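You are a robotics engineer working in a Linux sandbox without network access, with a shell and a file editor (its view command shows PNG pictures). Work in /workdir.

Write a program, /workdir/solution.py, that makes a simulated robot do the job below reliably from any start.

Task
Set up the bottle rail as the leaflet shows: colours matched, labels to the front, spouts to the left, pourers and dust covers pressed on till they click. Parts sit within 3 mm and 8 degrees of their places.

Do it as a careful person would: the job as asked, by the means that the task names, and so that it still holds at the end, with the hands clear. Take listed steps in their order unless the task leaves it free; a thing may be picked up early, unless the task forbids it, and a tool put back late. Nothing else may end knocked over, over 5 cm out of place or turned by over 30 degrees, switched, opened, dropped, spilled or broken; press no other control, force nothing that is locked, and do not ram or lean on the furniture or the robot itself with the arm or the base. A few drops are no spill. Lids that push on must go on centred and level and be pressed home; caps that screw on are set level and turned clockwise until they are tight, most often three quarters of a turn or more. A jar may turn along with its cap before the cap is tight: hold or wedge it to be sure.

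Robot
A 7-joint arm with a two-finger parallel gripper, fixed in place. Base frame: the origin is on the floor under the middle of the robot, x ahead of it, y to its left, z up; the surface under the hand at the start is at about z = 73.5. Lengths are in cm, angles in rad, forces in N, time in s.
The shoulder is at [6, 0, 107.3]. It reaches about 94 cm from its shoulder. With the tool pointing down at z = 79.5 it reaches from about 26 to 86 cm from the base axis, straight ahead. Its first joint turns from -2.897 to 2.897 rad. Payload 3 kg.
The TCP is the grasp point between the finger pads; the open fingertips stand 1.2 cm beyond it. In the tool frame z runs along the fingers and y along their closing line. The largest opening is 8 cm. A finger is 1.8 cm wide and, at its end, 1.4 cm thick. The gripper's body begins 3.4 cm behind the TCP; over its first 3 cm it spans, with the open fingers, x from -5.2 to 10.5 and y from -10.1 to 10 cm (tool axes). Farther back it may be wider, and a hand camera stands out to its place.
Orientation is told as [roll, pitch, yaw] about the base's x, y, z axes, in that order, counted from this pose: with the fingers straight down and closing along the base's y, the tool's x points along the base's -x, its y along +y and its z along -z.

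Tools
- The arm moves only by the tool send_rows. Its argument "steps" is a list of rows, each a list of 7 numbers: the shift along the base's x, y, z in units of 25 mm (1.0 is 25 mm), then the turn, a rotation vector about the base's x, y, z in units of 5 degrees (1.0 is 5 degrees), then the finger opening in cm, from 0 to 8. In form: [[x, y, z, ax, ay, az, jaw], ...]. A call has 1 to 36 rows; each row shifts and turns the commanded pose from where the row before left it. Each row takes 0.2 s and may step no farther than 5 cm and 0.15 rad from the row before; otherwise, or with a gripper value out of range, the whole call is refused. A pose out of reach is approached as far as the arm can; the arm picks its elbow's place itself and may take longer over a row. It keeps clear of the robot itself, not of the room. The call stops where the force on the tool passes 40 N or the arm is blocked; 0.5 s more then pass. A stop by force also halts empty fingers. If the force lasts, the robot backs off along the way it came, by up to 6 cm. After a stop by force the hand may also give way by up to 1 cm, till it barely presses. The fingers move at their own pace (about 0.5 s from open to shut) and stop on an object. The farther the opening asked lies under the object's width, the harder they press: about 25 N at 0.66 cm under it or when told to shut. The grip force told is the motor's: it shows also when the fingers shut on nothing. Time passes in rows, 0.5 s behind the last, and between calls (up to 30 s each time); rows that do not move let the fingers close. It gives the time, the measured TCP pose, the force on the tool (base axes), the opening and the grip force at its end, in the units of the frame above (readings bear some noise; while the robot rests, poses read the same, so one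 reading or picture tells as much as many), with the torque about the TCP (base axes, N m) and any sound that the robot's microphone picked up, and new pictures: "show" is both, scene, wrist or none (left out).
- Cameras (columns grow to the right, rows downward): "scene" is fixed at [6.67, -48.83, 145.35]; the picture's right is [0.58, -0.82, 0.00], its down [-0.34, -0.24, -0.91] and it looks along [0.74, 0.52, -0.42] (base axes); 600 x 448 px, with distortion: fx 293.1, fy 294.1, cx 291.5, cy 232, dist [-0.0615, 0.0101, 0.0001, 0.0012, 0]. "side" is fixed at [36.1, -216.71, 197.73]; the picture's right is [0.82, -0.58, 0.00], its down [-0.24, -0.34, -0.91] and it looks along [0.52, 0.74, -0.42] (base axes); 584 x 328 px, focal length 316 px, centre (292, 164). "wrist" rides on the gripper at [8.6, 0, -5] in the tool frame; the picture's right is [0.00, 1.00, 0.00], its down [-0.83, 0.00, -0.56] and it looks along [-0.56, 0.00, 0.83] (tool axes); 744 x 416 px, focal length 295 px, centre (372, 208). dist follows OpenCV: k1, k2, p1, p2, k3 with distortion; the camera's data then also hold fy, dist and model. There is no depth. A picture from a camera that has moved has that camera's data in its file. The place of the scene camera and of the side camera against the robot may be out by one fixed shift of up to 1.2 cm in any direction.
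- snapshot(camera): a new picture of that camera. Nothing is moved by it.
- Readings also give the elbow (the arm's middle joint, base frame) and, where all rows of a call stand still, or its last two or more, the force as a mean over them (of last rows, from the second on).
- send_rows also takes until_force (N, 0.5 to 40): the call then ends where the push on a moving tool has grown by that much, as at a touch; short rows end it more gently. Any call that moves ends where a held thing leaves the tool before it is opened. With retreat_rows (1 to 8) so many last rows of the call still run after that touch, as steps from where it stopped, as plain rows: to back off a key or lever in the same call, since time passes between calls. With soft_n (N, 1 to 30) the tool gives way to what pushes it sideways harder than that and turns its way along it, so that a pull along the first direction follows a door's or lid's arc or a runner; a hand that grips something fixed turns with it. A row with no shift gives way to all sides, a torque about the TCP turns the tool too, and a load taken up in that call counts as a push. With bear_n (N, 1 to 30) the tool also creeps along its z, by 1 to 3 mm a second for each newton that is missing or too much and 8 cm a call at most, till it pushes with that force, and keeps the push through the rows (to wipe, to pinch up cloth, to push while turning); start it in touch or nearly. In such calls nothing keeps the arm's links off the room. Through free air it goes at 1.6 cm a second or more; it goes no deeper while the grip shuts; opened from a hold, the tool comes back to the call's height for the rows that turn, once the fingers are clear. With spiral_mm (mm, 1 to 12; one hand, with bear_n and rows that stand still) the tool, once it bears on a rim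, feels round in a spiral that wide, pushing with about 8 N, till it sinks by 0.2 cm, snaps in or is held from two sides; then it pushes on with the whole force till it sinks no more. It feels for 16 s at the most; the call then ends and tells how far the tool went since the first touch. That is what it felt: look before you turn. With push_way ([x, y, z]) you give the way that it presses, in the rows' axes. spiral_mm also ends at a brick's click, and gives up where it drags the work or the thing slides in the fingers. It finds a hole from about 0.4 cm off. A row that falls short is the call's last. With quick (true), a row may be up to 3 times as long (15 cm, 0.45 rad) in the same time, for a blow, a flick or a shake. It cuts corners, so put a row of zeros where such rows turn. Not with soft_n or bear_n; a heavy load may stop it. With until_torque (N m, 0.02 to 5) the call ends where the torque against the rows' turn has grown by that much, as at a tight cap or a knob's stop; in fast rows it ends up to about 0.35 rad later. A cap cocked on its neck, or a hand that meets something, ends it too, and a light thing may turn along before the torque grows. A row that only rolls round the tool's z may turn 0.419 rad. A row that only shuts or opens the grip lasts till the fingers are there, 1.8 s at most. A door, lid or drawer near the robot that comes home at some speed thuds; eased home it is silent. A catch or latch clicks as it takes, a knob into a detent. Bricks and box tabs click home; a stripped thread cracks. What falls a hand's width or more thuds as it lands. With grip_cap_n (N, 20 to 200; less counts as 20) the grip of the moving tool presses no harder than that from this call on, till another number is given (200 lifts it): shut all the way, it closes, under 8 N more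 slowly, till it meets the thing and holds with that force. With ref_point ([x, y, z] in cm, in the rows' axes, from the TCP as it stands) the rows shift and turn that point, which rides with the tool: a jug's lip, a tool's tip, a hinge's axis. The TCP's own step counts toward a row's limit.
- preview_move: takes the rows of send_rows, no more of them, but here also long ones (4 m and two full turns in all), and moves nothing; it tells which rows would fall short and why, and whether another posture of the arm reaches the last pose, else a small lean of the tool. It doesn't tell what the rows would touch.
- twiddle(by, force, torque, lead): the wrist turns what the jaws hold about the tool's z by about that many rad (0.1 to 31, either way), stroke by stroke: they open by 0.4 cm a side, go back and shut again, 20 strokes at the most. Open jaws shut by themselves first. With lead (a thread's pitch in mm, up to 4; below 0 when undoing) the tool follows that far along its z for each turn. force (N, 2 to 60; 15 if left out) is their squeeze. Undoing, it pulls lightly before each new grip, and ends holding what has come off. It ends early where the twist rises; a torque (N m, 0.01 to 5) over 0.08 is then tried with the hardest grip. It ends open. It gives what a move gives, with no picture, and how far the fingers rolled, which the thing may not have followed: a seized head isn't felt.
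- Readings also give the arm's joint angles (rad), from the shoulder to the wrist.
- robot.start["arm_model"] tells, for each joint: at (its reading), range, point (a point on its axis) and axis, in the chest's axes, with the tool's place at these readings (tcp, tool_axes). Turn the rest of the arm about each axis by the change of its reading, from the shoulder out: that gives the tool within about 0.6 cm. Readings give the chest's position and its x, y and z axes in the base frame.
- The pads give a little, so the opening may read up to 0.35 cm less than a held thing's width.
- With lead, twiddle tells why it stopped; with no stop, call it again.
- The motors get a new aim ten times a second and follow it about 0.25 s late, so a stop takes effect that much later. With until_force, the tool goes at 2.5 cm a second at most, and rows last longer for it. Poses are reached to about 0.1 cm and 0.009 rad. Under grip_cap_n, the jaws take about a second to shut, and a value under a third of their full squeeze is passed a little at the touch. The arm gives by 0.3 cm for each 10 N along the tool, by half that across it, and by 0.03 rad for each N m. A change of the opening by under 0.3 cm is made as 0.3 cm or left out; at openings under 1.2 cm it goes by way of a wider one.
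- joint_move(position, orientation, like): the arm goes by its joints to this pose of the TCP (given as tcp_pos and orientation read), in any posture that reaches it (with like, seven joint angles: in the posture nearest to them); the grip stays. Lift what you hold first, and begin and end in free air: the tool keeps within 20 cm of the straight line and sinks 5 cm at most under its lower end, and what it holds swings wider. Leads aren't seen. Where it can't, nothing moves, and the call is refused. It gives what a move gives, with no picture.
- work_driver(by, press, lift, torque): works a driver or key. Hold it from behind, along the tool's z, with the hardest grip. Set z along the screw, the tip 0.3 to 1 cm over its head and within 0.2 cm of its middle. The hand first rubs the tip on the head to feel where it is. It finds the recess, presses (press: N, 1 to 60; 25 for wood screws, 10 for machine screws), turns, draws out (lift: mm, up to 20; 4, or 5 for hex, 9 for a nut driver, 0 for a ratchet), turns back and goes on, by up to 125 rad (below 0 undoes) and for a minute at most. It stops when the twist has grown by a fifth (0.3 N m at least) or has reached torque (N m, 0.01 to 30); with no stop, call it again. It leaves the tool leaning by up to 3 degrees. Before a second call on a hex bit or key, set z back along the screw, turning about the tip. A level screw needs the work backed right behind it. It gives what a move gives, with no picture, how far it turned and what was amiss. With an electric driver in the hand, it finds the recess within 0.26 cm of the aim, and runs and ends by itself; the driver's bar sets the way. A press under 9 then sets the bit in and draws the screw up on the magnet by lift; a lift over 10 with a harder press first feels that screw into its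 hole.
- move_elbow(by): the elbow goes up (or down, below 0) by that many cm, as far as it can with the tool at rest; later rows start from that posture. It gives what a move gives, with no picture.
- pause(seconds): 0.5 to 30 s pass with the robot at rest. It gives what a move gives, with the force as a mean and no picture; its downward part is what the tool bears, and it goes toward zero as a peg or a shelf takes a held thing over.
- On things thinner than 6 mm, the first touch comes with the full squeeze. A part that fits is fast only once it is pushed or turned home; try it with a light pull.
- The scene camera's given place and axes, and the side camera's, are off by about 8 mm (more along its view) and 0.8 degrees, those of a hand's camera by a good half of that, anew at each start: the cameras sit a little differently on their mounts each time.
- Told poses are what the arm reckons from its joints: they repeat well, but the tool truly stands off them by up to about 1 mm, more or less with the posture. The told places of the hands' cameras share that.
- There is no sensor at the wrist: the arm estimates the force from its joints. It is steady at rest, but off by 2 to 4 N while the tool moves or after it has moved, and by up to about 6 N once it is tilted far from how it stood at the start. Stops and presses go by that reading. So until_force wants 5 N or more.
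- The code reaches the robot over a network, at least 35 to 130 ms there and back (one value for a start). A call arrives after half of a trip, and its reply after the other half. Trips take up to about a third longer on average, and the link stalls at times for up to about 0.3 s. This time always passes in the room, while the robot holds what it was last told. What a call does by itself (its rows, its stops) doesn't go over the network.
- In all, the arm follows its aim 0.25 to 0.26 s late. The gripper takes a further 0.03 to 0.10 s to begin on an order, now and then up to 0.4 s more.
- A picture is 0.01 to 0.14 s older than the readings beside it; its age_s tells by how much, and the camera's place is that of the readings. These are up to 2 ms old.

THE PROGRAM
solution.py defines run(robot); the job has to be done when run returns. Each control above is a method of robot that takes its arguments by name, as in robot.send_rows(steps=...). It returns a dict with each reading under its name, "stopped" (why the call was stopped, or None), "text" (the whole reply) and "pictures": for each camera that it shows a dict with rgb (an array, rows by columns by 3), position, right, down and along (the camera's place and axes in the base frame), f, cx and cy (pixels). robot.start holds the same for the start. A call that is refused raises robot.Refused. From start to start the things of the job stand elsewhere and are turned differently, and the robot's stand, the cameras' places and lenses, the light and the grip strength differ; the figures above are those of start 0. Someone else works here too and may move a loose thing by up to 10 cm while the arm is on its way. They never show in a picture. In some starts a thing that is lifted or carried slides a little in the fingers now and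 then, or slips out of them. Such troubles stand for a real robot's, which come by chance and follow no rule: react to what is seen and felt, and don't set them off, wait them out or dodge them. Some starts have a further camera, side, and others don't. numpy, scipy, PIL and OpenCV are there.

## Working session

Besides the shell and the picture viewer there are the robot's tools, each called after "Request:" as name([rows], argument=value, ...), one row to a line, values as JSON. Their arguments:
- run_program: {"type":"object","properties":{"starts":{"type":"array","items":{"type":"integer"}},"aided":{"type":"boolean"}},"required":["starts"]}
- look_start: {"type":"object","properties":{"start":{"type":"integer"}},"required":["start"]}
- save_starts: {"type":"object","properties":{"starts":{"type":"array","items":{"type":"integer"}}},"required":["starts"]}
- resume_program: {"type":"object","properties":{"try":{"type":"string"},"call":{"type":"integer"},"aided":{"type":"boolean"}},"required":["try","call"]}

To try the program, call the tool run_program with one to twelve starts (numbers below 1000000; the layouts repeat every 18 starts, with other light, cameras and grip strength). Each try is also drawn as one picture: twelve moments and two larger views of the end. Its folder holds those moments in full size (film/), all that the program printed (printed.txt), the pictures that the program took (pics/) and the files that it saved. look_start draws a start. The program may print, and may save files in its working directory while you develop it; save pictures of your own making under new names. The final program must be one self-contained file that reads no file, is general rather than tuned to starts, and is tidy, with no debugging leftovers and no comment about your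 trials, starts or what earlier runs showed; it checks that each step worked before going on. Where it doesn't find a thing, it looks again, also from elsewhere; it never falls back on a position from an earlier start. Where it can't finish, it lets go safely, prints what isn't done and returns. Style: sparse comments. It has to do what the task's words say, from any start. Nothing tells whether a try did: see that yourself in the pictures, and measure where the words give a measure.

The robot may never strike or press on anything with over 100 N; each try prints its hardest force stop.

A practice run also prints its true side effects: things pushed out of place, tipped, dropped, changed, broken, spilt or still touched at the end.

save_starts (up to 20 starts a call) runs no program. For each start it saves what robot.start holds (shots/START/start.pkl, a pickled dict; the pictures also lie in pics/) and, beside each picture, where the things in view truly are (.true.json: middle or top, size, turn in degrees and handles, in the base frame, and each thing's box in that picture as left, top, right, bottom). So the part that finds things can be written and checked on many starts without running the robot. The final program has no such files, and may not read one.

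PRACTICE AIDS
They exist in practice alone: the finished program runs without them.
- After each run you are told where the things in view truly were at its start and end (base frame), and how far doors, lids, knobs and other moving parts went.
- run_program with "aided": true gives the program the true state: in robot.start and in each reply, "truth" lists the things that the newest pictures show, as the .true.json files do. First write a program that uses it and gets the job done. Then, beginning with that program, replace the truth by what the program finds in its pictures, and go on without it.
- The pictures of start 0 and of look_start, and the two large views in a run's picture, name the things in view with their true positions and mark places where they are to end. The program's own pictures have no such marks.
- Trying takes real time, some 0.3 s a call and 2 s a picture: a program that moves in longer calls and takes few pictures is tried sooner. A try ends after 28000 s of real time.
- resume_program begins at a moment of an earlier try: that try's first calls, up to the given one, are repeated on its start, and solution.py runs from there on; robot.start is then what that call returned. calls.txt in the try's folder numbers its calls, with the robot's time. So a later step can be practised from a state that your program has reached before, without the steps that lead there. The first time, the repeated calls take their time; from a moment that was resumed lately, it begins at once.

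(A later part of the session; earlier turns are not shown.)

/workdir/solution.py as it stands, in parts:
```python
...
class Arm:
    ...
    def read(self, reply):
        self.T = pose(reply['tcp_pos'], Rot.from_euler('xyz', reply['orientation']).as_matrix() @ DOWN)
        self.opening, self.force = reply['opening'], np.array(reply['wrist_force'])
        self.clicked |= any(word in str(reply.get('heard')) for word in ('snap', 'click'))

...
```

```bash
cd /workdir; cat dev/hook.py; cat dev/t10.py; cat dev/par.sh dev/show.sh dev/build.sh; sed -n 1,40p dev/t9.py
```

```text
# ================= debug hook
import pickle, time as _time
np.set_printoptions(precision=2, suppress=True, linewidth=200)
_D = dict(views=[], truth=[], calls=0, tag='', job=None)
_NAMES = dict(green='gin', red='rum', blue='vodka', yellow='tequila')
_F = open('log.txt', 'w')
def _log(*a): print(f"[{_D['calls']} v{len(_D['views'])}]", *a, file=_F, flush=True)
_print = print
def print(*a, **k):
    if k: _print(*a, **k)
    else: _log('>>', *a)
class _Spy:
    def __init__(s, r): s._r = r; s.start = r.start; s.Refused = r.Refused
    def __getattr__(s, n):
        f = getattr(s._r, n)
        def g(**k):
            r = f(**k); _D['calls'] += 1
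            if r.get('truth') and n == 'snapshot': _D['truth'] = r['truth']
            if n != 'preview_move' and n != 'snapshot':
                _D.setdefault('joints', []).append([_D['calls'], *r['tcp_pos'], *r['orientation'], *r['joint angles'], *r['elbow']])
                odd = [x for x in r if x.startswith('out of') or 'leant' in x]
                if (r['stopped'] and 'until_force' not in k) or odd or (r.get('heard') and r.get('heard') != 'snap') or (r['stopped'] and 'changed by as much' not in r['stopped']):
                    _log('   !', n, (r['stopped'] or '')[:160], odd, r.get('heard'), r['tcp_pos'], 'F', r['wrist_force'], 'o', r['opening'])
            if n == 'preview_move' and 'would fall short' in r: _log('   preview:', r['would fall short'][:110])
            return r
        return g
def _true(kind, colour, T):
    name = {'bottle': _NAMES.get(colour), 'ring': f'{colour} neck', 'pourer': f'{colour} pourer', 'cover': 'cover'}[kind]
    m = place(T, (0, 0, dict(bottle=8.25, ring=0, pourer=1.5, cover=2.55)[kind]))
    c = [t for t in _D['truth'] if name in t['name']]
    if not c: return ''
    t = min(c, key=lambda t: norm(m - t['centre']))
    o = f"err {m - t['centre']} tilt {t['tilt']}"
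    if kind == 'bottle': o += f" dyaw {wrap(heading(T[:3, 0]) - t['yaw'] + 90):.0f}"
    if kind == 'pourer' and t['tilt'] < 20: o += f" dyaw {wrap(heading(T[:3, 0]) - t['yaw'] - 180):.0f}"
    return o
def _th(t): return 'None' if t is None else f"{t.colour or ''} {t.kind} {t.p} {t.direction:.0f}{'' if t.upright else f'L{t.tilt:.0f}'} m{t.score:.2f}{'' if t.sure else '?'} {_true(t.kind, t.colour, t.T)}"
def _hand(T):
    lean, yaw = lean_and_yaw(T); return f'{T[:3, 3]} yaw {yaw:.0f} pitch {math.degrees(math.asin(-T[2, 0])):.0f}'
def _wrap(cls, name, after):
    f = getattr(cls, name)
    def g(s, *a, **k):
        r = f(s, *a, **k); after(s, r, *a); return r
    setattr(cls, name, g)
def _looked(s, v):
    j = _D['job']
    _D['views'].append(dict(png=cv2.imencode('.png', v.rgb)[1], told=v.told, f=v.f, centre=v.centre, hand=v.hand, opening=v.opening, truth=_D['truth'], call=_D['calls'],
                            load=s.load and (s.load.kind, s.load.colour, s.load.T.copy())))
_wrap(Arm, 'look', _looked)
_wrap(Job, 'survey', lambda s, r: _log('site', s.site[:3, 3], f'{heading(s.site[:3, 0]):.2f}', 'mount', np.degrees(s.arm.mount[:3]), s.arm.mount[3:], len(s.loose), 'things'))
_wrap(Job, 'search', lambda s, r, v, *k: (not k or 'cover' in k[0]) and _log('search', ' '.join(f"{str(t.colour)[0]}{t.kind[0]}({t.p[0]:.0f},{t.p[1]:.0f}{'' if t.upright else f'L{t.tilt:.0f}'}|{t.score:.2f})" for t in s.loose)))
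_wrap(Job, 'inspect', lambda s, r, t: _log('inspect', _th(r[0])))
_wrap(Job, 'plan', lambda s, r, *a: _log('  plan', r and f'{_hand(r[0].hand)} open {r[0].opening:.1f} -> {_hand(r[1] @ np.linalg.inv(a[0].T) @ r[0].hand)}'))
_wrap(Job, 'pick', lambda s, r, *a: _log('  picked', s.arm.opening, 'held', s.arm.load.p))
_cl = Job.check_load
def _check(s):
    l = s.arm.load; T0 = l.T.copy(); r = _cl(s); d = l.T @ np.linalg.inv(T0)
    _log('  load', _true(l.kind, l.colour, s.arm.T @ l.T), '| moved', d[:3, 3], Rot.from_matrix(d[:3, :3]).as_rotvec(degrees=True).round(1), f'm{r:.2f}'); return r
Job.check_load = _check
_f = Arm.feel
def _feel(s, T, *a):
    r = _f(s, T, *a); _D.setdefault('feels', []).append(f'{s.T[2, 3]:.2f}{"*" if r else ""}({s.force[0]:.0f},{s.force[1]:.0f},{s.force[2]:.0f})'); return r
Arm.feel = _feel
def _flush(name):
    def g(s, r, *a): _log('  ' + name, 'click' if s.arm.clicked else '', ' '.join(_D.get('feels', []))); _D['feels'] = []
    return g
for _n in ('insert', 'press', 'put_down'): _wrap(Job, _n, _flush(_n))
_wrap(Job, 'pick', lambda *a: _D.update(feels=[]))
_wrap(Job, '__init__', lambda s, *a: _D.update(job=s))
_states = {}
def _keep(s, *a): _states[_D['calls']] = pickle.dumps(dict(site=s.site, order=s.order, mount=s.arm.mount, gains=s.arm.gains, firm=s.firm, twist=s.twist, jaw=s.arm.jaw,
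    loose=[(t.kind, t.colour, t.T) for t in s.loose], seated={k: (t.kind, t.colour, t.T) for k, t in s.seated.items()}))
_wrap(Job, 'survey', _keep); _wrap(Job, 'persist', lambda s, r, *a: (_keep(s), _log('==', a[0].__name__, *a[1:], r)))
_run = run
def run(robot):
    t0 = _time.process_time()
    try: _run(_Spy(robot))
    finally:
        j = _D['job']; _log(f'cpu {_time.process_time() - t0:.0f}')
        pickle.dump(dict(views=_D['views'], mount=j.arm.mount, gains=j.arm.gains, site=j.site, states=_states, joints=np.array(_D.get('joints', []))), open('log.pkl', 'wb'))
"""how far out can a ring be taken"""
from t9 import *
j=job_for(13); j.loose=[t for t in j.loose if t.kind=='pourer']
for c in COLOURS: j.seated['bottle',c]=Thing('bottle',c,j.seat('bottle',c))
for y in (40,45,50,53,56,58,60,62)[int(sys.argv[1])::2]:
    o=f'{y}:'
    for x in (60,66,70,72,74,76,78):
        t=resting('ring','red',np.array([x,y,74.4])); j.loose.append(t)
        p=j.plan(t,seating_grasps(t),j.seat_goals(t,'red'),j.stack('red')); j.loose.remove(t)
        o+=f' {x}:'+(f'{hd(p[0].hand)}g{j.room().gap(robot_balls(p[0].hand,p[0].opening)):.1f}' if p else f'none({norm(t.p-SHOULDER):.0f})')
    print(o,flush=True)
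#!/bin/bash
export OMP_NUM_THREADS=1 OPENBLAS_NUM_THREADS=1
python3 "$@" 0 > /tmp/o0.txt 2>&1 & python3 "$@" 1 > /tmp/o1.txt 2>&1; wait; cat /tmp/o0.txt /tmp/o1.txt
#!/bin/bash
# show.sh run [from-pattern] [lines]
sed -n "/${2:-site}/,\$p" /workdir/runs/$1/log.txt | grep -v "picked\|== " | sed 's/tilt 0//; s/  */ /g; s/\[ /[/g; s/ \]/]/g; s/ pitch -0//g; s/inspect //' | cut -c1-${4:-170} | head -${3:-40}
#!/bin/bash
# build.sh [hook]: joins the sources into solution.py
cd /workdir; cat src/[a-z]_*.py > dev/sol.py; cp dev/sol.py solution.py; [ -n "$1" ] && cat "$1" >> solution.py; true
"""plans for every layout, from the truth"""
import sys,time,types; sys.path.insert(0,'/workdir/dev')
from data import *; from sol import *
np.set_printoptions(precision=1,suppress=True,linewidth=200)
K=dict(gin='green',rum='red',vodka='blue',tequila='yellow')
def thing(t):
    n=t['name']; p=np.array([*t['centre'][:2],74.4]); c=next((c for c in COLOURS if c in n),None)
    if 'bottle' in n and n.split()[1] in K: return resting('bottle',K[n.split()[1]],p,0,t['yaw']-90)
    if 'neck ring' in n: return resting('ring',c,p)
    k='pourer' if 'pourer' in n else 'cover' if 'cover' in n else None
    if not k: return
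    if t['tilt']<20: return resting(k,c,p,0,t['yaw']+180)
    d=t['yaw']+(90 if k=='pourer' else -90); return resting(k,c,p-(1.5 if k=='pourer' else 2.55)*spin(Z,d)[:,0],90,d)
def hd(T): lean,yaw=lean_and_yaw(T); return f'y{yaw:.0f}p{math.degrees(math.asin(-T[2,0])):.0f}'
def job_for(s):
    D,V=views(s); j=Job.__new__(Job); j.arm=types.SimpleNamespace(can_reach=lambda *a:True); j.order=COLOURS; j.seated={}; j.bad_holds=[]
    j.site=pose(np.array([71.8,19,74.4])+D[1]['sh']); j.loose=[x for x in map(thing,truths(D)) if x]; return j
def place_it(j,t,c,always=False):
    o=''
    for go in range(3):
        t0=time.time(); direct=j.plan(t,seating_grasps(t),j.seat_goals(t,c),j.stack(c)); plan=direct or j.plan(t,shifting_grasps(t),j.resting_goals(t))
        if not plan: return o+f' NO PLAN {c} {t.kind} {t.p}'
        g,goal=plan; H=goal@np.linalg.inv(t.T)@g.hand; gap=j.room(t).gap(robot_balls(g.hand,g.opening)); gap2=j.room(t,*j.stack(c)).gap(robot_balls(H,g.opening))
        if not direct or min(gap,gap2)<.7 or not t.upright or always: o+=f" {c[0]}{t.kind[0]}{'' if t.upright else 'L'}[{hd(g.hand)} w{g.width} g{gap:.1f}>{hd(H)} g{gap2:.1f}{'' if direct else f' by {norm(goal[:2,3]-t.p[:2]):.0f}'}]"
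        j.loose.remove(t); t=Thing(t.kind,t.colour,goal)
        if direct: j.seated[t.kind,c]=t; return o
        j.loose.append(t)
    return o+' LOOP'
if __name__=='__main__':
  for s in [10,11,13,14,16,17][int(sys.argv[1])::2]:
    j=job_for(s); o=f'{s}: {len(j.loose)}'; t0=time.time()
    for kind in KINDS:
        for c in sorted(COLOURS,key=lambda c:j.rank(kind,c)):
            known=[t for t in j.loose if t.kind==kind and t.colour in(c,None)]
            if not known or len(j.stack(c))<KINDS.index(kind): continue
            o+=place_it(j,min(known,key=lambda t:norm(t.p-j.seat(kind,c)[:3,3])+50*(not t.upright)),c)
    print(o,f'{time.time()-t0:.0f}s',flush=True)
```

```bash
cd /workdir/dev; sed -i 's/job_for(13)/job_for(7)/' t10.py; ./par.sh t10.py; ./build.sh dev/hook.py; cd ..; python3 -c "import ast;ast.parse(open('solution.py').read())"; wc -l solution.py
```

```text
40: 60:y144p-0g1.1 66:y60p-0g1.1 70:y60p-0g1.1 72:y48p-0g1.1 74:y36p-0g1.1 76:y24p10g0.9 78:y6p10g0.9
50: 60:y144p-0g1.1 66:y12p-0g1.1 70:y78p10g1.2 72:y36p10g1.2 74:y18p20g1.2 76:y6p26g1.2 78:y12p31g0.8
56: 60:y66p-0g0.8 66:y78p10g1.2 70:y66p20g1.2 72:y54p26g1.2 74:y30p31g0.8 76:y234p-45g1.2 78:none(97)
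60: 60:y72p20g1.0 66:y72p20g1.0 70:y60p31g0.8 72:y240p-45g0.3 74:none(96) 76:none(98) 78:none(99)
45: 60:y156p-0g1.1 66:y12p-0g1.1 70:y6p-0g1.1 72:y36p10g1.2 74:y36p10g1.2 76:y6p20g1.2 78:y0p26g1.2
53: 60:y156p-0g1.1 66:y78p10g1.2 70:y66p20g1.2 72:y66p20g1.2 74:y54p26g1.2 76:y30p31g0.8 78:none(95)
58: 60:y84p-0g1.1 66:y66p20g1.2 70:y54p26g1.2 72:y48p31g0.8 74:none(95) 76:none(96) 78:none(98)
62: 60:y78p31g0.6 66:y84p31g0.8 70:none(95) 72:none(96) 74:none(98) 76:none(99) 78:none(100)
1388 solution.py
```

Request:
run_program(starts=[4,5,13,14], aided=true)

```text
start 4: the program ran to its end; ended at 1268 s after 785 calls; force stops 0; side effects: none; picture: runs/020_start4/film.png
truly, at the start (base frame, cm): house gin bottle middle [68.4, -13.8, 82.6], turned -161.0 degrees; green neck ring middle [62.7, 51.8, 75.0], turned -21.0 degrees; house rum bottle middle [59.2, -8.5, 82.6], turned -165.0 degrees; red neck ring middle [69.6, 53.1, 75.0], turned 65.0 degrees; house vodka bottle middle [69.0, -3.0, 82.6], turned -65.0 degrees; blue neck ring middle [68.5, 40.0, 75.0], turned -90.0 degrees; house tequila bottle middle [60.3, -18.8, 82.6], turned 78.0 degrees; yellow neck ring middle [59.5, 33.3, 75.0], turned 2.0 degrees; green pourer middle [52.5, 47.0, 78.2], turned -50.0 degrees; dust cover middle [51.0, 8.0, 76.9], turned -90.0 degrees; red pourer middle [51.0, 32.0, 78.2], turned -150.0 degrees; dust cover middle [51.0, 1.0, 76.9], turned -90.0 degrees; blue pourer middle [53.0, 59.3, 76.0], turned 45.0 degrees; dust cover middle [51.0, -6.0, 76.9], turned -90.0 degrees; yellow pourer middle [52.5, 39.5, 78.2], turned -15.0 degrees; dust cover middle [50.1, -13.3, 75.9], turned 127.0 degrees
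truly, at the end (base frame, cm): house gin bottle middle [71.9, 29.4, 83.2], turned -90.0 degrees; green neck ring middle [72.0, 29.4, 88.3], turned -22.0 degrees; house rum bottle middle [72.0, 22.6, 83.2], turned -88.0 degrees; red neck ring middle [72.0, 22.6, 88.3], turned 77.0 degrees; house vodka bottle middle [71.9, 15.5, 83.2], turned -90.0 degrees; blue neck ring middle [71.9, 15.5, 88.3], turned -101.0 degrees; house tequila bottle middle [72.0, 8.5, 83.2], turned -91.0 degrees; yellow neck ring middle [71.9, 8.6, 88.3], turned -89.0 degrees; green pourer middle [71.9, 29.4, 93.5], turned -91.0 degrees; dust cover middle [71.9, 29.4, 95.0], turned -101.0 degrees; red pourer middle [72.0, 22.6, 93.5], turned -89.0 degrees; dust cover middle [72.0, 22.6, 95.0], turned -87.0 degrees; blue pourer middle [71.9, 15.5, 93.5], turned -91.0 degrees; dust cover middle [71.9, 15.5, 95.0], turned -121.0 degrees; yellow pourer middle [72.0, 8.5, 93.5], turned -90.0 degrees; dust cover middle [72.0, 8.5, 95.0], turned 177.0 degrees

start 5: the program ran to its end; ended at 1293 s after 825 calls; force stops 0; side effects: none; picture: runs/020_start5/film.png
truly, at the start (base frame, cm): house gin bottle middle [69.0, -23.0, 82.6], turned -78.0 degrees; green neck ring middle [61.6, 26.8, 75.0], turned -113.0 degrees; house rum bottle middle [60.5, -18.0, 82.6], turned -110.0 degrees; red neck ring middle [68.6, 44.8, 75.0], turned -114.0 degrees; house vodka bottle middle [69.0, -13.0, 82.6], turned -65.0 degrees; blue neck ring middle [69.3, 27.6, 75.0], turned -98.0 degrees; house tequila bottle middle [60.5, -28.0, 82.6], turned -98.0 degrees; yellow neck ring middle [59.4, 36.3, 75.0], turned 5.0 degrees; green pourer middle [52.5, 37.0, 78.2], turned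 -50.0 degrees; dust cover middle [51.0, -2.0, 76.9], turned -90.0 degrees; red pourer middle [51.0, 22.0, 78.2], turned -150.0 degrees; dust cover middle [49.3, -7.5, 75.9], turned 1.0 degrees; blue pourer middle [52.5, 44.5, 78.2], turned -70.0 degrees; dust cover middle [50.8, -17.7, 75.9], turned 0.0 degrees; yellow pourer middle [52.5, 29.5, 78.2], turned -15.0 degrees; dust cover middle [50.8, -24.8, 75.9], turned -128.0 degrees
truly, at the end (base frame, cm): house gin bottle middle [71.9, 19.5, 83.2], turned -90.0 degrees; green neck ring middle [71.9, 19.5, 88.3], turned -24.0 degrees; house rum bottle middle [71.9, 12.4, 83.2], turned -91.0 degrees; red neck ring middle [71.9, 12.5, 88.3], turned 136.0 degrees; house vodka bottle middle [71.7, 5.5, 83.2], turned -91.0 degrees; blue neck ring middle [71.7, 5.5, 88.3], turned 41.0 degrees; house tequila bottle middle [71.7, -1.5, 83.2], turned -89.0 degrees; yellow neck ring middle [71.7, -1.5, 88.3], turned -65.0 degrees; green pourer middle [71.9, 19.5, 93.5], turned -92.0 degrees; dust cover middle [71.9, 19.5, 95.0], turned -152.0 degrees; red pourer middle [71.9, 12.4, 93.5], turned -91.0 degrees; dust cover middle [71.9, 12.4, 95.0], turned -160.0 degrees; blue pourer middle [71.7, 5.5, 93.5], turned -91.0 degrees; dust cover middle [71.7, 5.5, 95.0], turned 179.0 degrees; yellow pourer middle [71.7, -1.5, 93.5], turned -89.0 degrees; dust cover middle [71.7, -1.5, 95.0], turned 42.0 degrees

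start 13: the program ran to its end; ended at 1119 s after 711 calls; force stops 0; side effects: none; picture: runs/020_start13/film.png
truly, at the start (base frame, cm): house gin bottle middle [69.0, -13.0, 82.6], turned -78.0 degrees; green neck ring middle [63.3, 59.4, 75.0], turned 9.0 degrees; house rum bottle middle [60.5, -8.0, 82.6], turned -110.0 degrees; red neck ring middle [62.3, 19.1, 75.0], turned -28.0 degrees; house vodka bottle middle [69.0, -3.0, 82.6], turned -65.0 degrees; blue neck ring middle [74.2, 55.6, 75.0], turned -49.0 degrees; house tequila bottle middle [60.5, -18.0, 82.6], turned -98.0 degrees; yellow neck ring middle [59.2, 44.0, 75.0], turned 132.0 degrees; green pourer middle [52.5, 47.0, 78.2], turned -50.0 degrees; dust cover middle [51.0, 8.0, 76.9], turned -90.0 degrees; red pourer middle [51.0, 32.0, 78.2], turned -150.0 degrees; dust cover middle [51.0, 1.0, 76.9], turned -90.0 degrees; blue pourer middle [52.5, 54.5, 78.2], turned -70.0 degrees; dust cover middle [51.0, -6.0, 76.9], turned -90.0 degrees; yellow pourer middle [52.5, 39.5, 78.2], turned -15.0 degrees; dust cover middle [51.0, -13.0, 76.9], turned -90.0 degrees
truly, at the end (base frame, cm): house gin bottle middle [71.8, 29.5, 83.2], turned -90.0 degrees; green neck ring middle [71.9, 29.6, 88.3], turned -21.0 degrees; house rum bottle middle [71.9, 22.6, 83.2], turned -90.0 degrees; red neck ring middle [71.9, 22.5, 88.3], turned 62.0 degrees; house vodka bottle middle [72.0, 15.5, 83.2], turned -90.0 degrees; blue neck ring middle [71.9, 15.5, 88.3], turned 8.0 degrees; house tequila bottle middle [71.7, 8.5, 83.2], turned -89.0 degrees; yellow neck ring middle [71.7, 8.5, 88.3], turned 22.0 degrees; green pourer middle [71.8, 29.5, 93.5], turned -88.0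 degrees; dust cover middle [71.8, 29.5, 95.0], turned -98.0 degrees; red pourer middle [71.9, 22.6, 93.5], turned -88.0 degrees; dust cover middle [71.9, 22.6, 95.0], turned -89.0 degrees; blue pourer middle [72.0, 15.5, 93.5], turned -88.0 degrees; dust cover middle [72.0, 15.5, 95.0], turned -89.0 degrees; yellow pourer middle [71.7, 8.5, 93.5], turned -89.0 degrees; dust cover middle [71.7, 8.5, 95.0], turned 0.0 degrees

start 14: the program ran to its end; ended at 1186 s after 743 calls; force stops 0; side effects: none; picture: runs/020_start14/film.png
truly, at the start (base frame, cm): house gin bottle middle [69.0, -13.0, 82.6], turned -78.0 degrees; green neck ring middle [58.6, 33.1, 75.0], turned -162.0 degrees; house rum bottle middle [60.5, -8.0, 82.6], turned -110.0 degrees; red neck ring middle [68.8, 55.0, 75.0], turned 54.0 degrees; house vodka bottle middle [70.7, -4.7, 82.6], turned -97.0 degrees; blue neck ring middle [73.8, 42.5, 75.0], turned -33.0 degrees; house tequila bottle middle [60.5, -18.0, 82.6], turned -98.0 degrees; yellow neck ring middle [61.0, 48.0, 75.0], turned -90.0 degrees; green pourer middle [59.1, 43.4, 76.0], turned -35.0 degrees; dust cover middle [51.0, 8.0, 76.9], turned -90.0 degrees; red pourer middle [51.0, 32.0, 78.2], turned -150.0 degrees; dust cover middle [51.0, 1.0, 76.9], turned -90.0 degrees; blue pourer middle [52.5, 54.5, 78.2], turned -70.0 degrees; dust cover middle [52.6, -4.8, 75.9], turned 165.0 degrees; yellow pourer middle [52.5, 39.5, 78.2], turned -15.0 degrees; dust cover middle [51.0, -13.0, 76.9], turned -90.0 degrees
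truly, at the end (base frame, cm): house gin bottle middle [71.9, 29.4, 83.2], turned -90.0 degrees; green neck ring middle [71.8, 29.5, 88.3], turned 109.0 degrees; house rum bottle middle [71.9, 22.4, 83.2], turned -90.0 degrees; red neck ring middle [71.8, 22.4, 88.3], turned 34.0 degrees; house vodka bottle middle [71.9, 15.6, 83.2], turned -91.0 degrees; blue neck ring middle [71.9, 15.7, 88.3], turned -13.0 degrees; house tequila bottle middle [71.8, 8.5, 83.2], turned -91.0 degrees; yellow neck ring middle [71.7, 8.5, 88.3], turned -121.0 degrees; green pourer middle [71.9, 29.4, 93.5], turned -89.0 degrees; dust cover middle [71.9, 29.4, 95.0], turned -99.0 degrees; red pourer middle [71.9, 22.4, 93.5], turned -87.0 degrees; dust cover middle [71.9, 22.4, 95.0], turned 0.0 degrees; blue pourer middle [71.9, 15.6, 93.5], turned -89.0 degrees; dust cover middle [71.8, 8.5, 95.0], turned 102.0 degrees; yellow pourer middle [71.8, 8.5, 93.5], turned -91.0 degrees; dust cover middle [71.9, 15.6, 95.0], turned -90.0 degrees
```

```bash
cd /workdir; for r in 020_start4 020_start5 020_start13 020_start14; do echo "## $r"; grep -n ">>\|  !\|preview\|cpu" runs/$r/log.txt | cut -c1-220; cat runs/$r/printed.txt | head -5; done
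```

```text
## 020_start4
169:[785 v159] >> The rail is set up.
170:[785 v159] cpu 60
## 020_start5
47:[205 v55] >> red ring: it has been moved
182:[825 v168] >> The rail is set up.
183:[825 v168] cpu 73
## 020_start13
27:[133 v39]    ! send_rows stopped in row 4: the held thing left the tool; the commanded pose is now the measured one [] None [68.97, -3.12, 99.14] F [-0.9, -0.1, -0.3] o 0.0
28:[133 v39] >> blue bottle: it slipped out of the fingers
161:[711 v154] >> The rail is set up.
162:[711 v154] cpu 57
## 020_start14
164:[743 v162] >> The rail is set up.
165:[743 v162] cpu 57
```

```bash
cd /workdir; dev/show.sh 020_start13 "== advance ring" 200 190 | tail -n +12 | head -110
```

```text
[251 v66] plan [73.86 55.15 76.02] yaw 42 pitch 31 open 5.6 -> [72.09 14.82 89.32] yaw 103 pitch 31
[264 v68] load err [0.08 -0.19 -0.16] tilt 1 | moved [0.06 -0.03 0.09] [-0.2 0.5 0.3] m0.65
[269 v69] load err [0.1 -0.08 -0.07] tilt 1 | moved [-0.02 -0.02 0.01] [0.4 -0. 0.1] m0.69
[273 v69] insert 93.02*(-1,1,0) 89.41*(-0,1,2)
[277 v70] blue ring [71.85 15.4 88.3] 61 m0.59 err [-0.05 -0.1 0.] 
[281 v72] red pourer [51.12 31.91 76.65] 28 m0.48 err [0.12 -0.09 -0.05] dyaw -2
[282 v72] plan [50.98 31.84 79.5] yaw 28 open 2.6 -> [72.03 22.28 94.77] yaw 89
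[295 v74] load err [0.1 -0.11 -0.13] tilt 1 dyaw -1 | moved [0.12 -0.04 0.02] [1.9 0.5 0.2] m0.41
[299 v74] insert 95.24(-1,0,0)
[307 v77] red pourer [71.99 22.52 91.92] 87 m0.45 err [0.09 0.02 -0.18] dyaw -2
[308 v77] plan [71.98 22.37 94.77] yaw 87 open 2.6 -> [72.03 22.28 94.77] yaw 89
[332 v78] press click 94.70*(-1,-0,1) 94.69(-1,0,5) 94.67(-2,0,12) 94.66(-2,-0,17) 94.57(-2,0,22)
[340 v81] red pourer [72.09 22.37 91.92] 89 m0.45 err [0.09 -0.03 -0.08] dyaw -3
[344 v83] red bottle [72.08 22.31 74.9] -180 m0.82 err [0.08 -0.09 -0.05] dyaw 0
[345 v83] plan [72.08 22.16 94.82] yaw 89 open 2.6 -> [71.87 22.24 94.77] yaw 89
[367 v86] red bottle [71.98 22.48 74.9] -180 m0.77 err [0.08 -0.12 -0.05] dyaw 0
[371 v88] yellow pourer [52.65 39.4 76.65] 168 m0.60 err [0.15 -0.1 -0.05] dyaw 3
[372 v88] plan [52.8 39.37 79.5] yaw 168 open 2.6 -> [71.92 8.28 94.77] yaw 90
[383 v90] load err [0.05 -0.18 -0.04] dyaw 1 | moved [-0. -0.03 -0.05] [2.5 -0.4 0.7] m0.51
[387 v90] insert 95.20(1,0,0)
[395 v93] yellow pourer [71.84 8.58 91.92] 90 m0.52 err [0.04 -0.02 -0.18] dyaw -1
[396 v93] plan [71.84 8.43 94.77] yaw 90 open 2.6 -> [71.92 8.28 94.77] yaw 90
[416 v94] press click 94.73*(-1,-1,1) 94.72(-2,-1,6) 94.71(-2,0,13) 94.69(-2,-1,18) 94.56(-3,-1,22)
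[424 v97] yellow pourer [71.93 8.48 91.92] 87 m0.50 err [0.13 -0.02 -0.08] dyaw -4
[428 v99] yellow bottle [71.87 8.4 74.92] -179 m0.86 err [0.07 -0.1 -0.03] dyaw -0
[432 v101] green pourer [52.64 46.91 76.65] 132 m0.55 err [0.14 -0.09 -0.05] dyaw 2
[433 v101] plan [52.74 46.8 79.5] yaw 132 open 2.6 -> [71.84 29.34 94.77] yaw 90
[446 v103] load err [0.1 -0.3 0.01] tilt 3 dyaw 0 | moved [0.15 -0.02 0.25] [0.8 0.8 0.1] m0.58
[450 v103] insert 95.43(-0,0,-0)
[458 v106] green pourer [71.79 29.66 91.92] 95 m0.40 err [0.09 -0.04 -0.18] dyaw -3
[459 v106] plan [71.8 29.51 94.77] yaw 95 open 2.6 -> [71.84 29.34 94.77] yaw 90
[483 v107] press click 94.82*(0,0,0) 94.81(0,-0,5) 94.79(1,1,13) 94.78(1,0,17) 94.67(1,1,21)
[491 v110] green pourer [71.91 29.52 91.92] 85 m0.39 err [0.11 0.02 -0.08] dyaw -7
[495 v112] green bottle [71.9 29.43 74.89] -180 m0.73 err [0.1 -0.07 -0.06] dyaw 0
[499 v114] blue pourer [52.65 54.42 76.65] 107 m0.59 err [0.15 -0.08 -0.05] dyaw -3
[500 v114] plan [52.7 54.28 79.5] yaw 107 open 2.6 -> [71.95 15.27 94.77] yaw 91
[513 v116] load err [0.09 -0.14 -0.06] dyaw -1 | moved [0.02 -0.01 0.01] [0.9 0.2 0.] m0.37
[517 v116] insert 95.28(1,1,-1)
[525 v119] blue pourer [71.92 15.47 91.92] 90 m0.38 err [0.02 -0.03 -0.18] dyaw -1
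[526 v119] plan [71.92 15.32 94.77] yaw 90 open 2.6 -> [71.95 15.27 94.77] yaw 91
[548 v120] press click 94.76*(-0,-1,0) 94.75(-0,-1,6) 94.73(0,-1,10) 94.63(-0,-1,16)
[556 v123] blue pourer [72.04 15.43 91.92] 88 m0.40 err [0.14 0.03 -0.08] dyaw -4
[560 v125] blue bottle [72.02 15.35 74.89] -180 m0.78 err [0.12 -0.05 -0.06] dyaw 0
[564 v127] cover [51.06 7.9 74.35] 0 m0.59 err [0.06 -0.1 -0.] 
[565 v127] plan [51.06 7.9 77.95] yaw 30 open 4.8 -> [71.9 29.43 96.05] yaw 20
[578 v129] load err [0. -0.03 -0.15] | moved [0.01 -0.01 0.04] [0.6 -0.3 0.] m0.57
[582 v129] insert 98.00(1,-0,-0) 97.16(-1,1,-0) 96.10*(0,0,-0)
[586 v129] press click 96.07(0,0,5) 95.96(-0,0,11)
[590 v130] cover [71.79 29.41 92.43] -10 m0.35 err [-0.01 -0.09 -0.02] 
[594 v132] cover [51.02 0.92 74.35] 0 m0.58 err [0.02 -0.08 -0.] 
[595 v132] plan [51.02 0.92 77.95] yaw 30 open 4.8 -> [71.98 22.48 96.05] yaw 30
[606 v134] load err [0.07 -0.1 -0.14] | moved [0.01 -0. 0.02] [0.5 -0.4 -0.1] m0.64
[612 v134] insert 98.05(0,0,1) 97.10(0,1,1) 96.18*(0,0,1)
[618 v134] press click 96.16(-0,-0,5) 96.15(-1,-1,12) 96.04(-0,-1,15)
[622 v135] cover [71.85 22.43 92.42] 0 m0.42 err [-0.05 -0.17 -0.03] 
[626 v137] cover [50.99 -6.09 74.35] 0 m0.54 err [-0.01 -0.09 -0.] 
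[627 v137] plan [50.99 -6.09 77.95] yaw 30 open 4.8 -> [72.02 15.35 96.05] yaw 30
[640 v139] load err [-0.02 -0.02 -0.08] tilt 1 | moved [0.01 -0.02 0.01] [1.9 -0.3 -0.2] m0.61
[646 v139] insert 98.11(-0,1,1) 97.00(0,0,-1) 96.12*(-1,1,0)
[652 v139] press click 96.10(-1,1,5) 96.07(-1,1,10) 95.99(-2,-0,15)
[656 v140] cover [71.93 15.27 92.41] 0 m0.37 err [-0.07 -0.23 -0.04] 
[660 v142] cover [50.97 -13.08 74.35] 0 m0.52 err [-0.03 -0.08 -0.] 
[661 v142] plan [50.97 -13.08 77.95] yaw -0 open 4.8 -> [71.87 8.4 96.05] yaw 91
[674 v144] load err [0.01 -0.12 -0.11] | moved [0.08 -0.02 0.08] [1.5 -0.2 -0.2] m0.66
[680 v144] insert 98.04(0,0,0) 97.07(0,2,0) 96.15*(0,-0,0)
[688 v144] press click 96.12(0,1,4) 96.10(-0,-0,11) 96.09(-1,1,16) 96.00(0,-1,19)
[692 v145] cover [71.71 8.41 92.4] 91 m0.43 err [0.01 -0.09 -0.05] 
[696 v147] green bottle [71.92 29.43 74.9] 180 m0.76 err [0.12 -0.07 -0.05] dyaw -0
[700 v149] red bottle [71.96 22.46 74.93] 180 m0.76 err [0.06 -0.14 -0.02] dyaw -0
[704 v151] blue bottle [72.04 15.37 74.92] -180 m0.83 err [0.04 -0.13 -0.03] dyaw 0
[708 v153] yellow bottle [71.72 8.44 74.91] -179 m0.84 err [0.02 -0.06 -0.04] dyaw -0
[711 v154] >> The rail is set up.
[711 v154] cpu 57
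```

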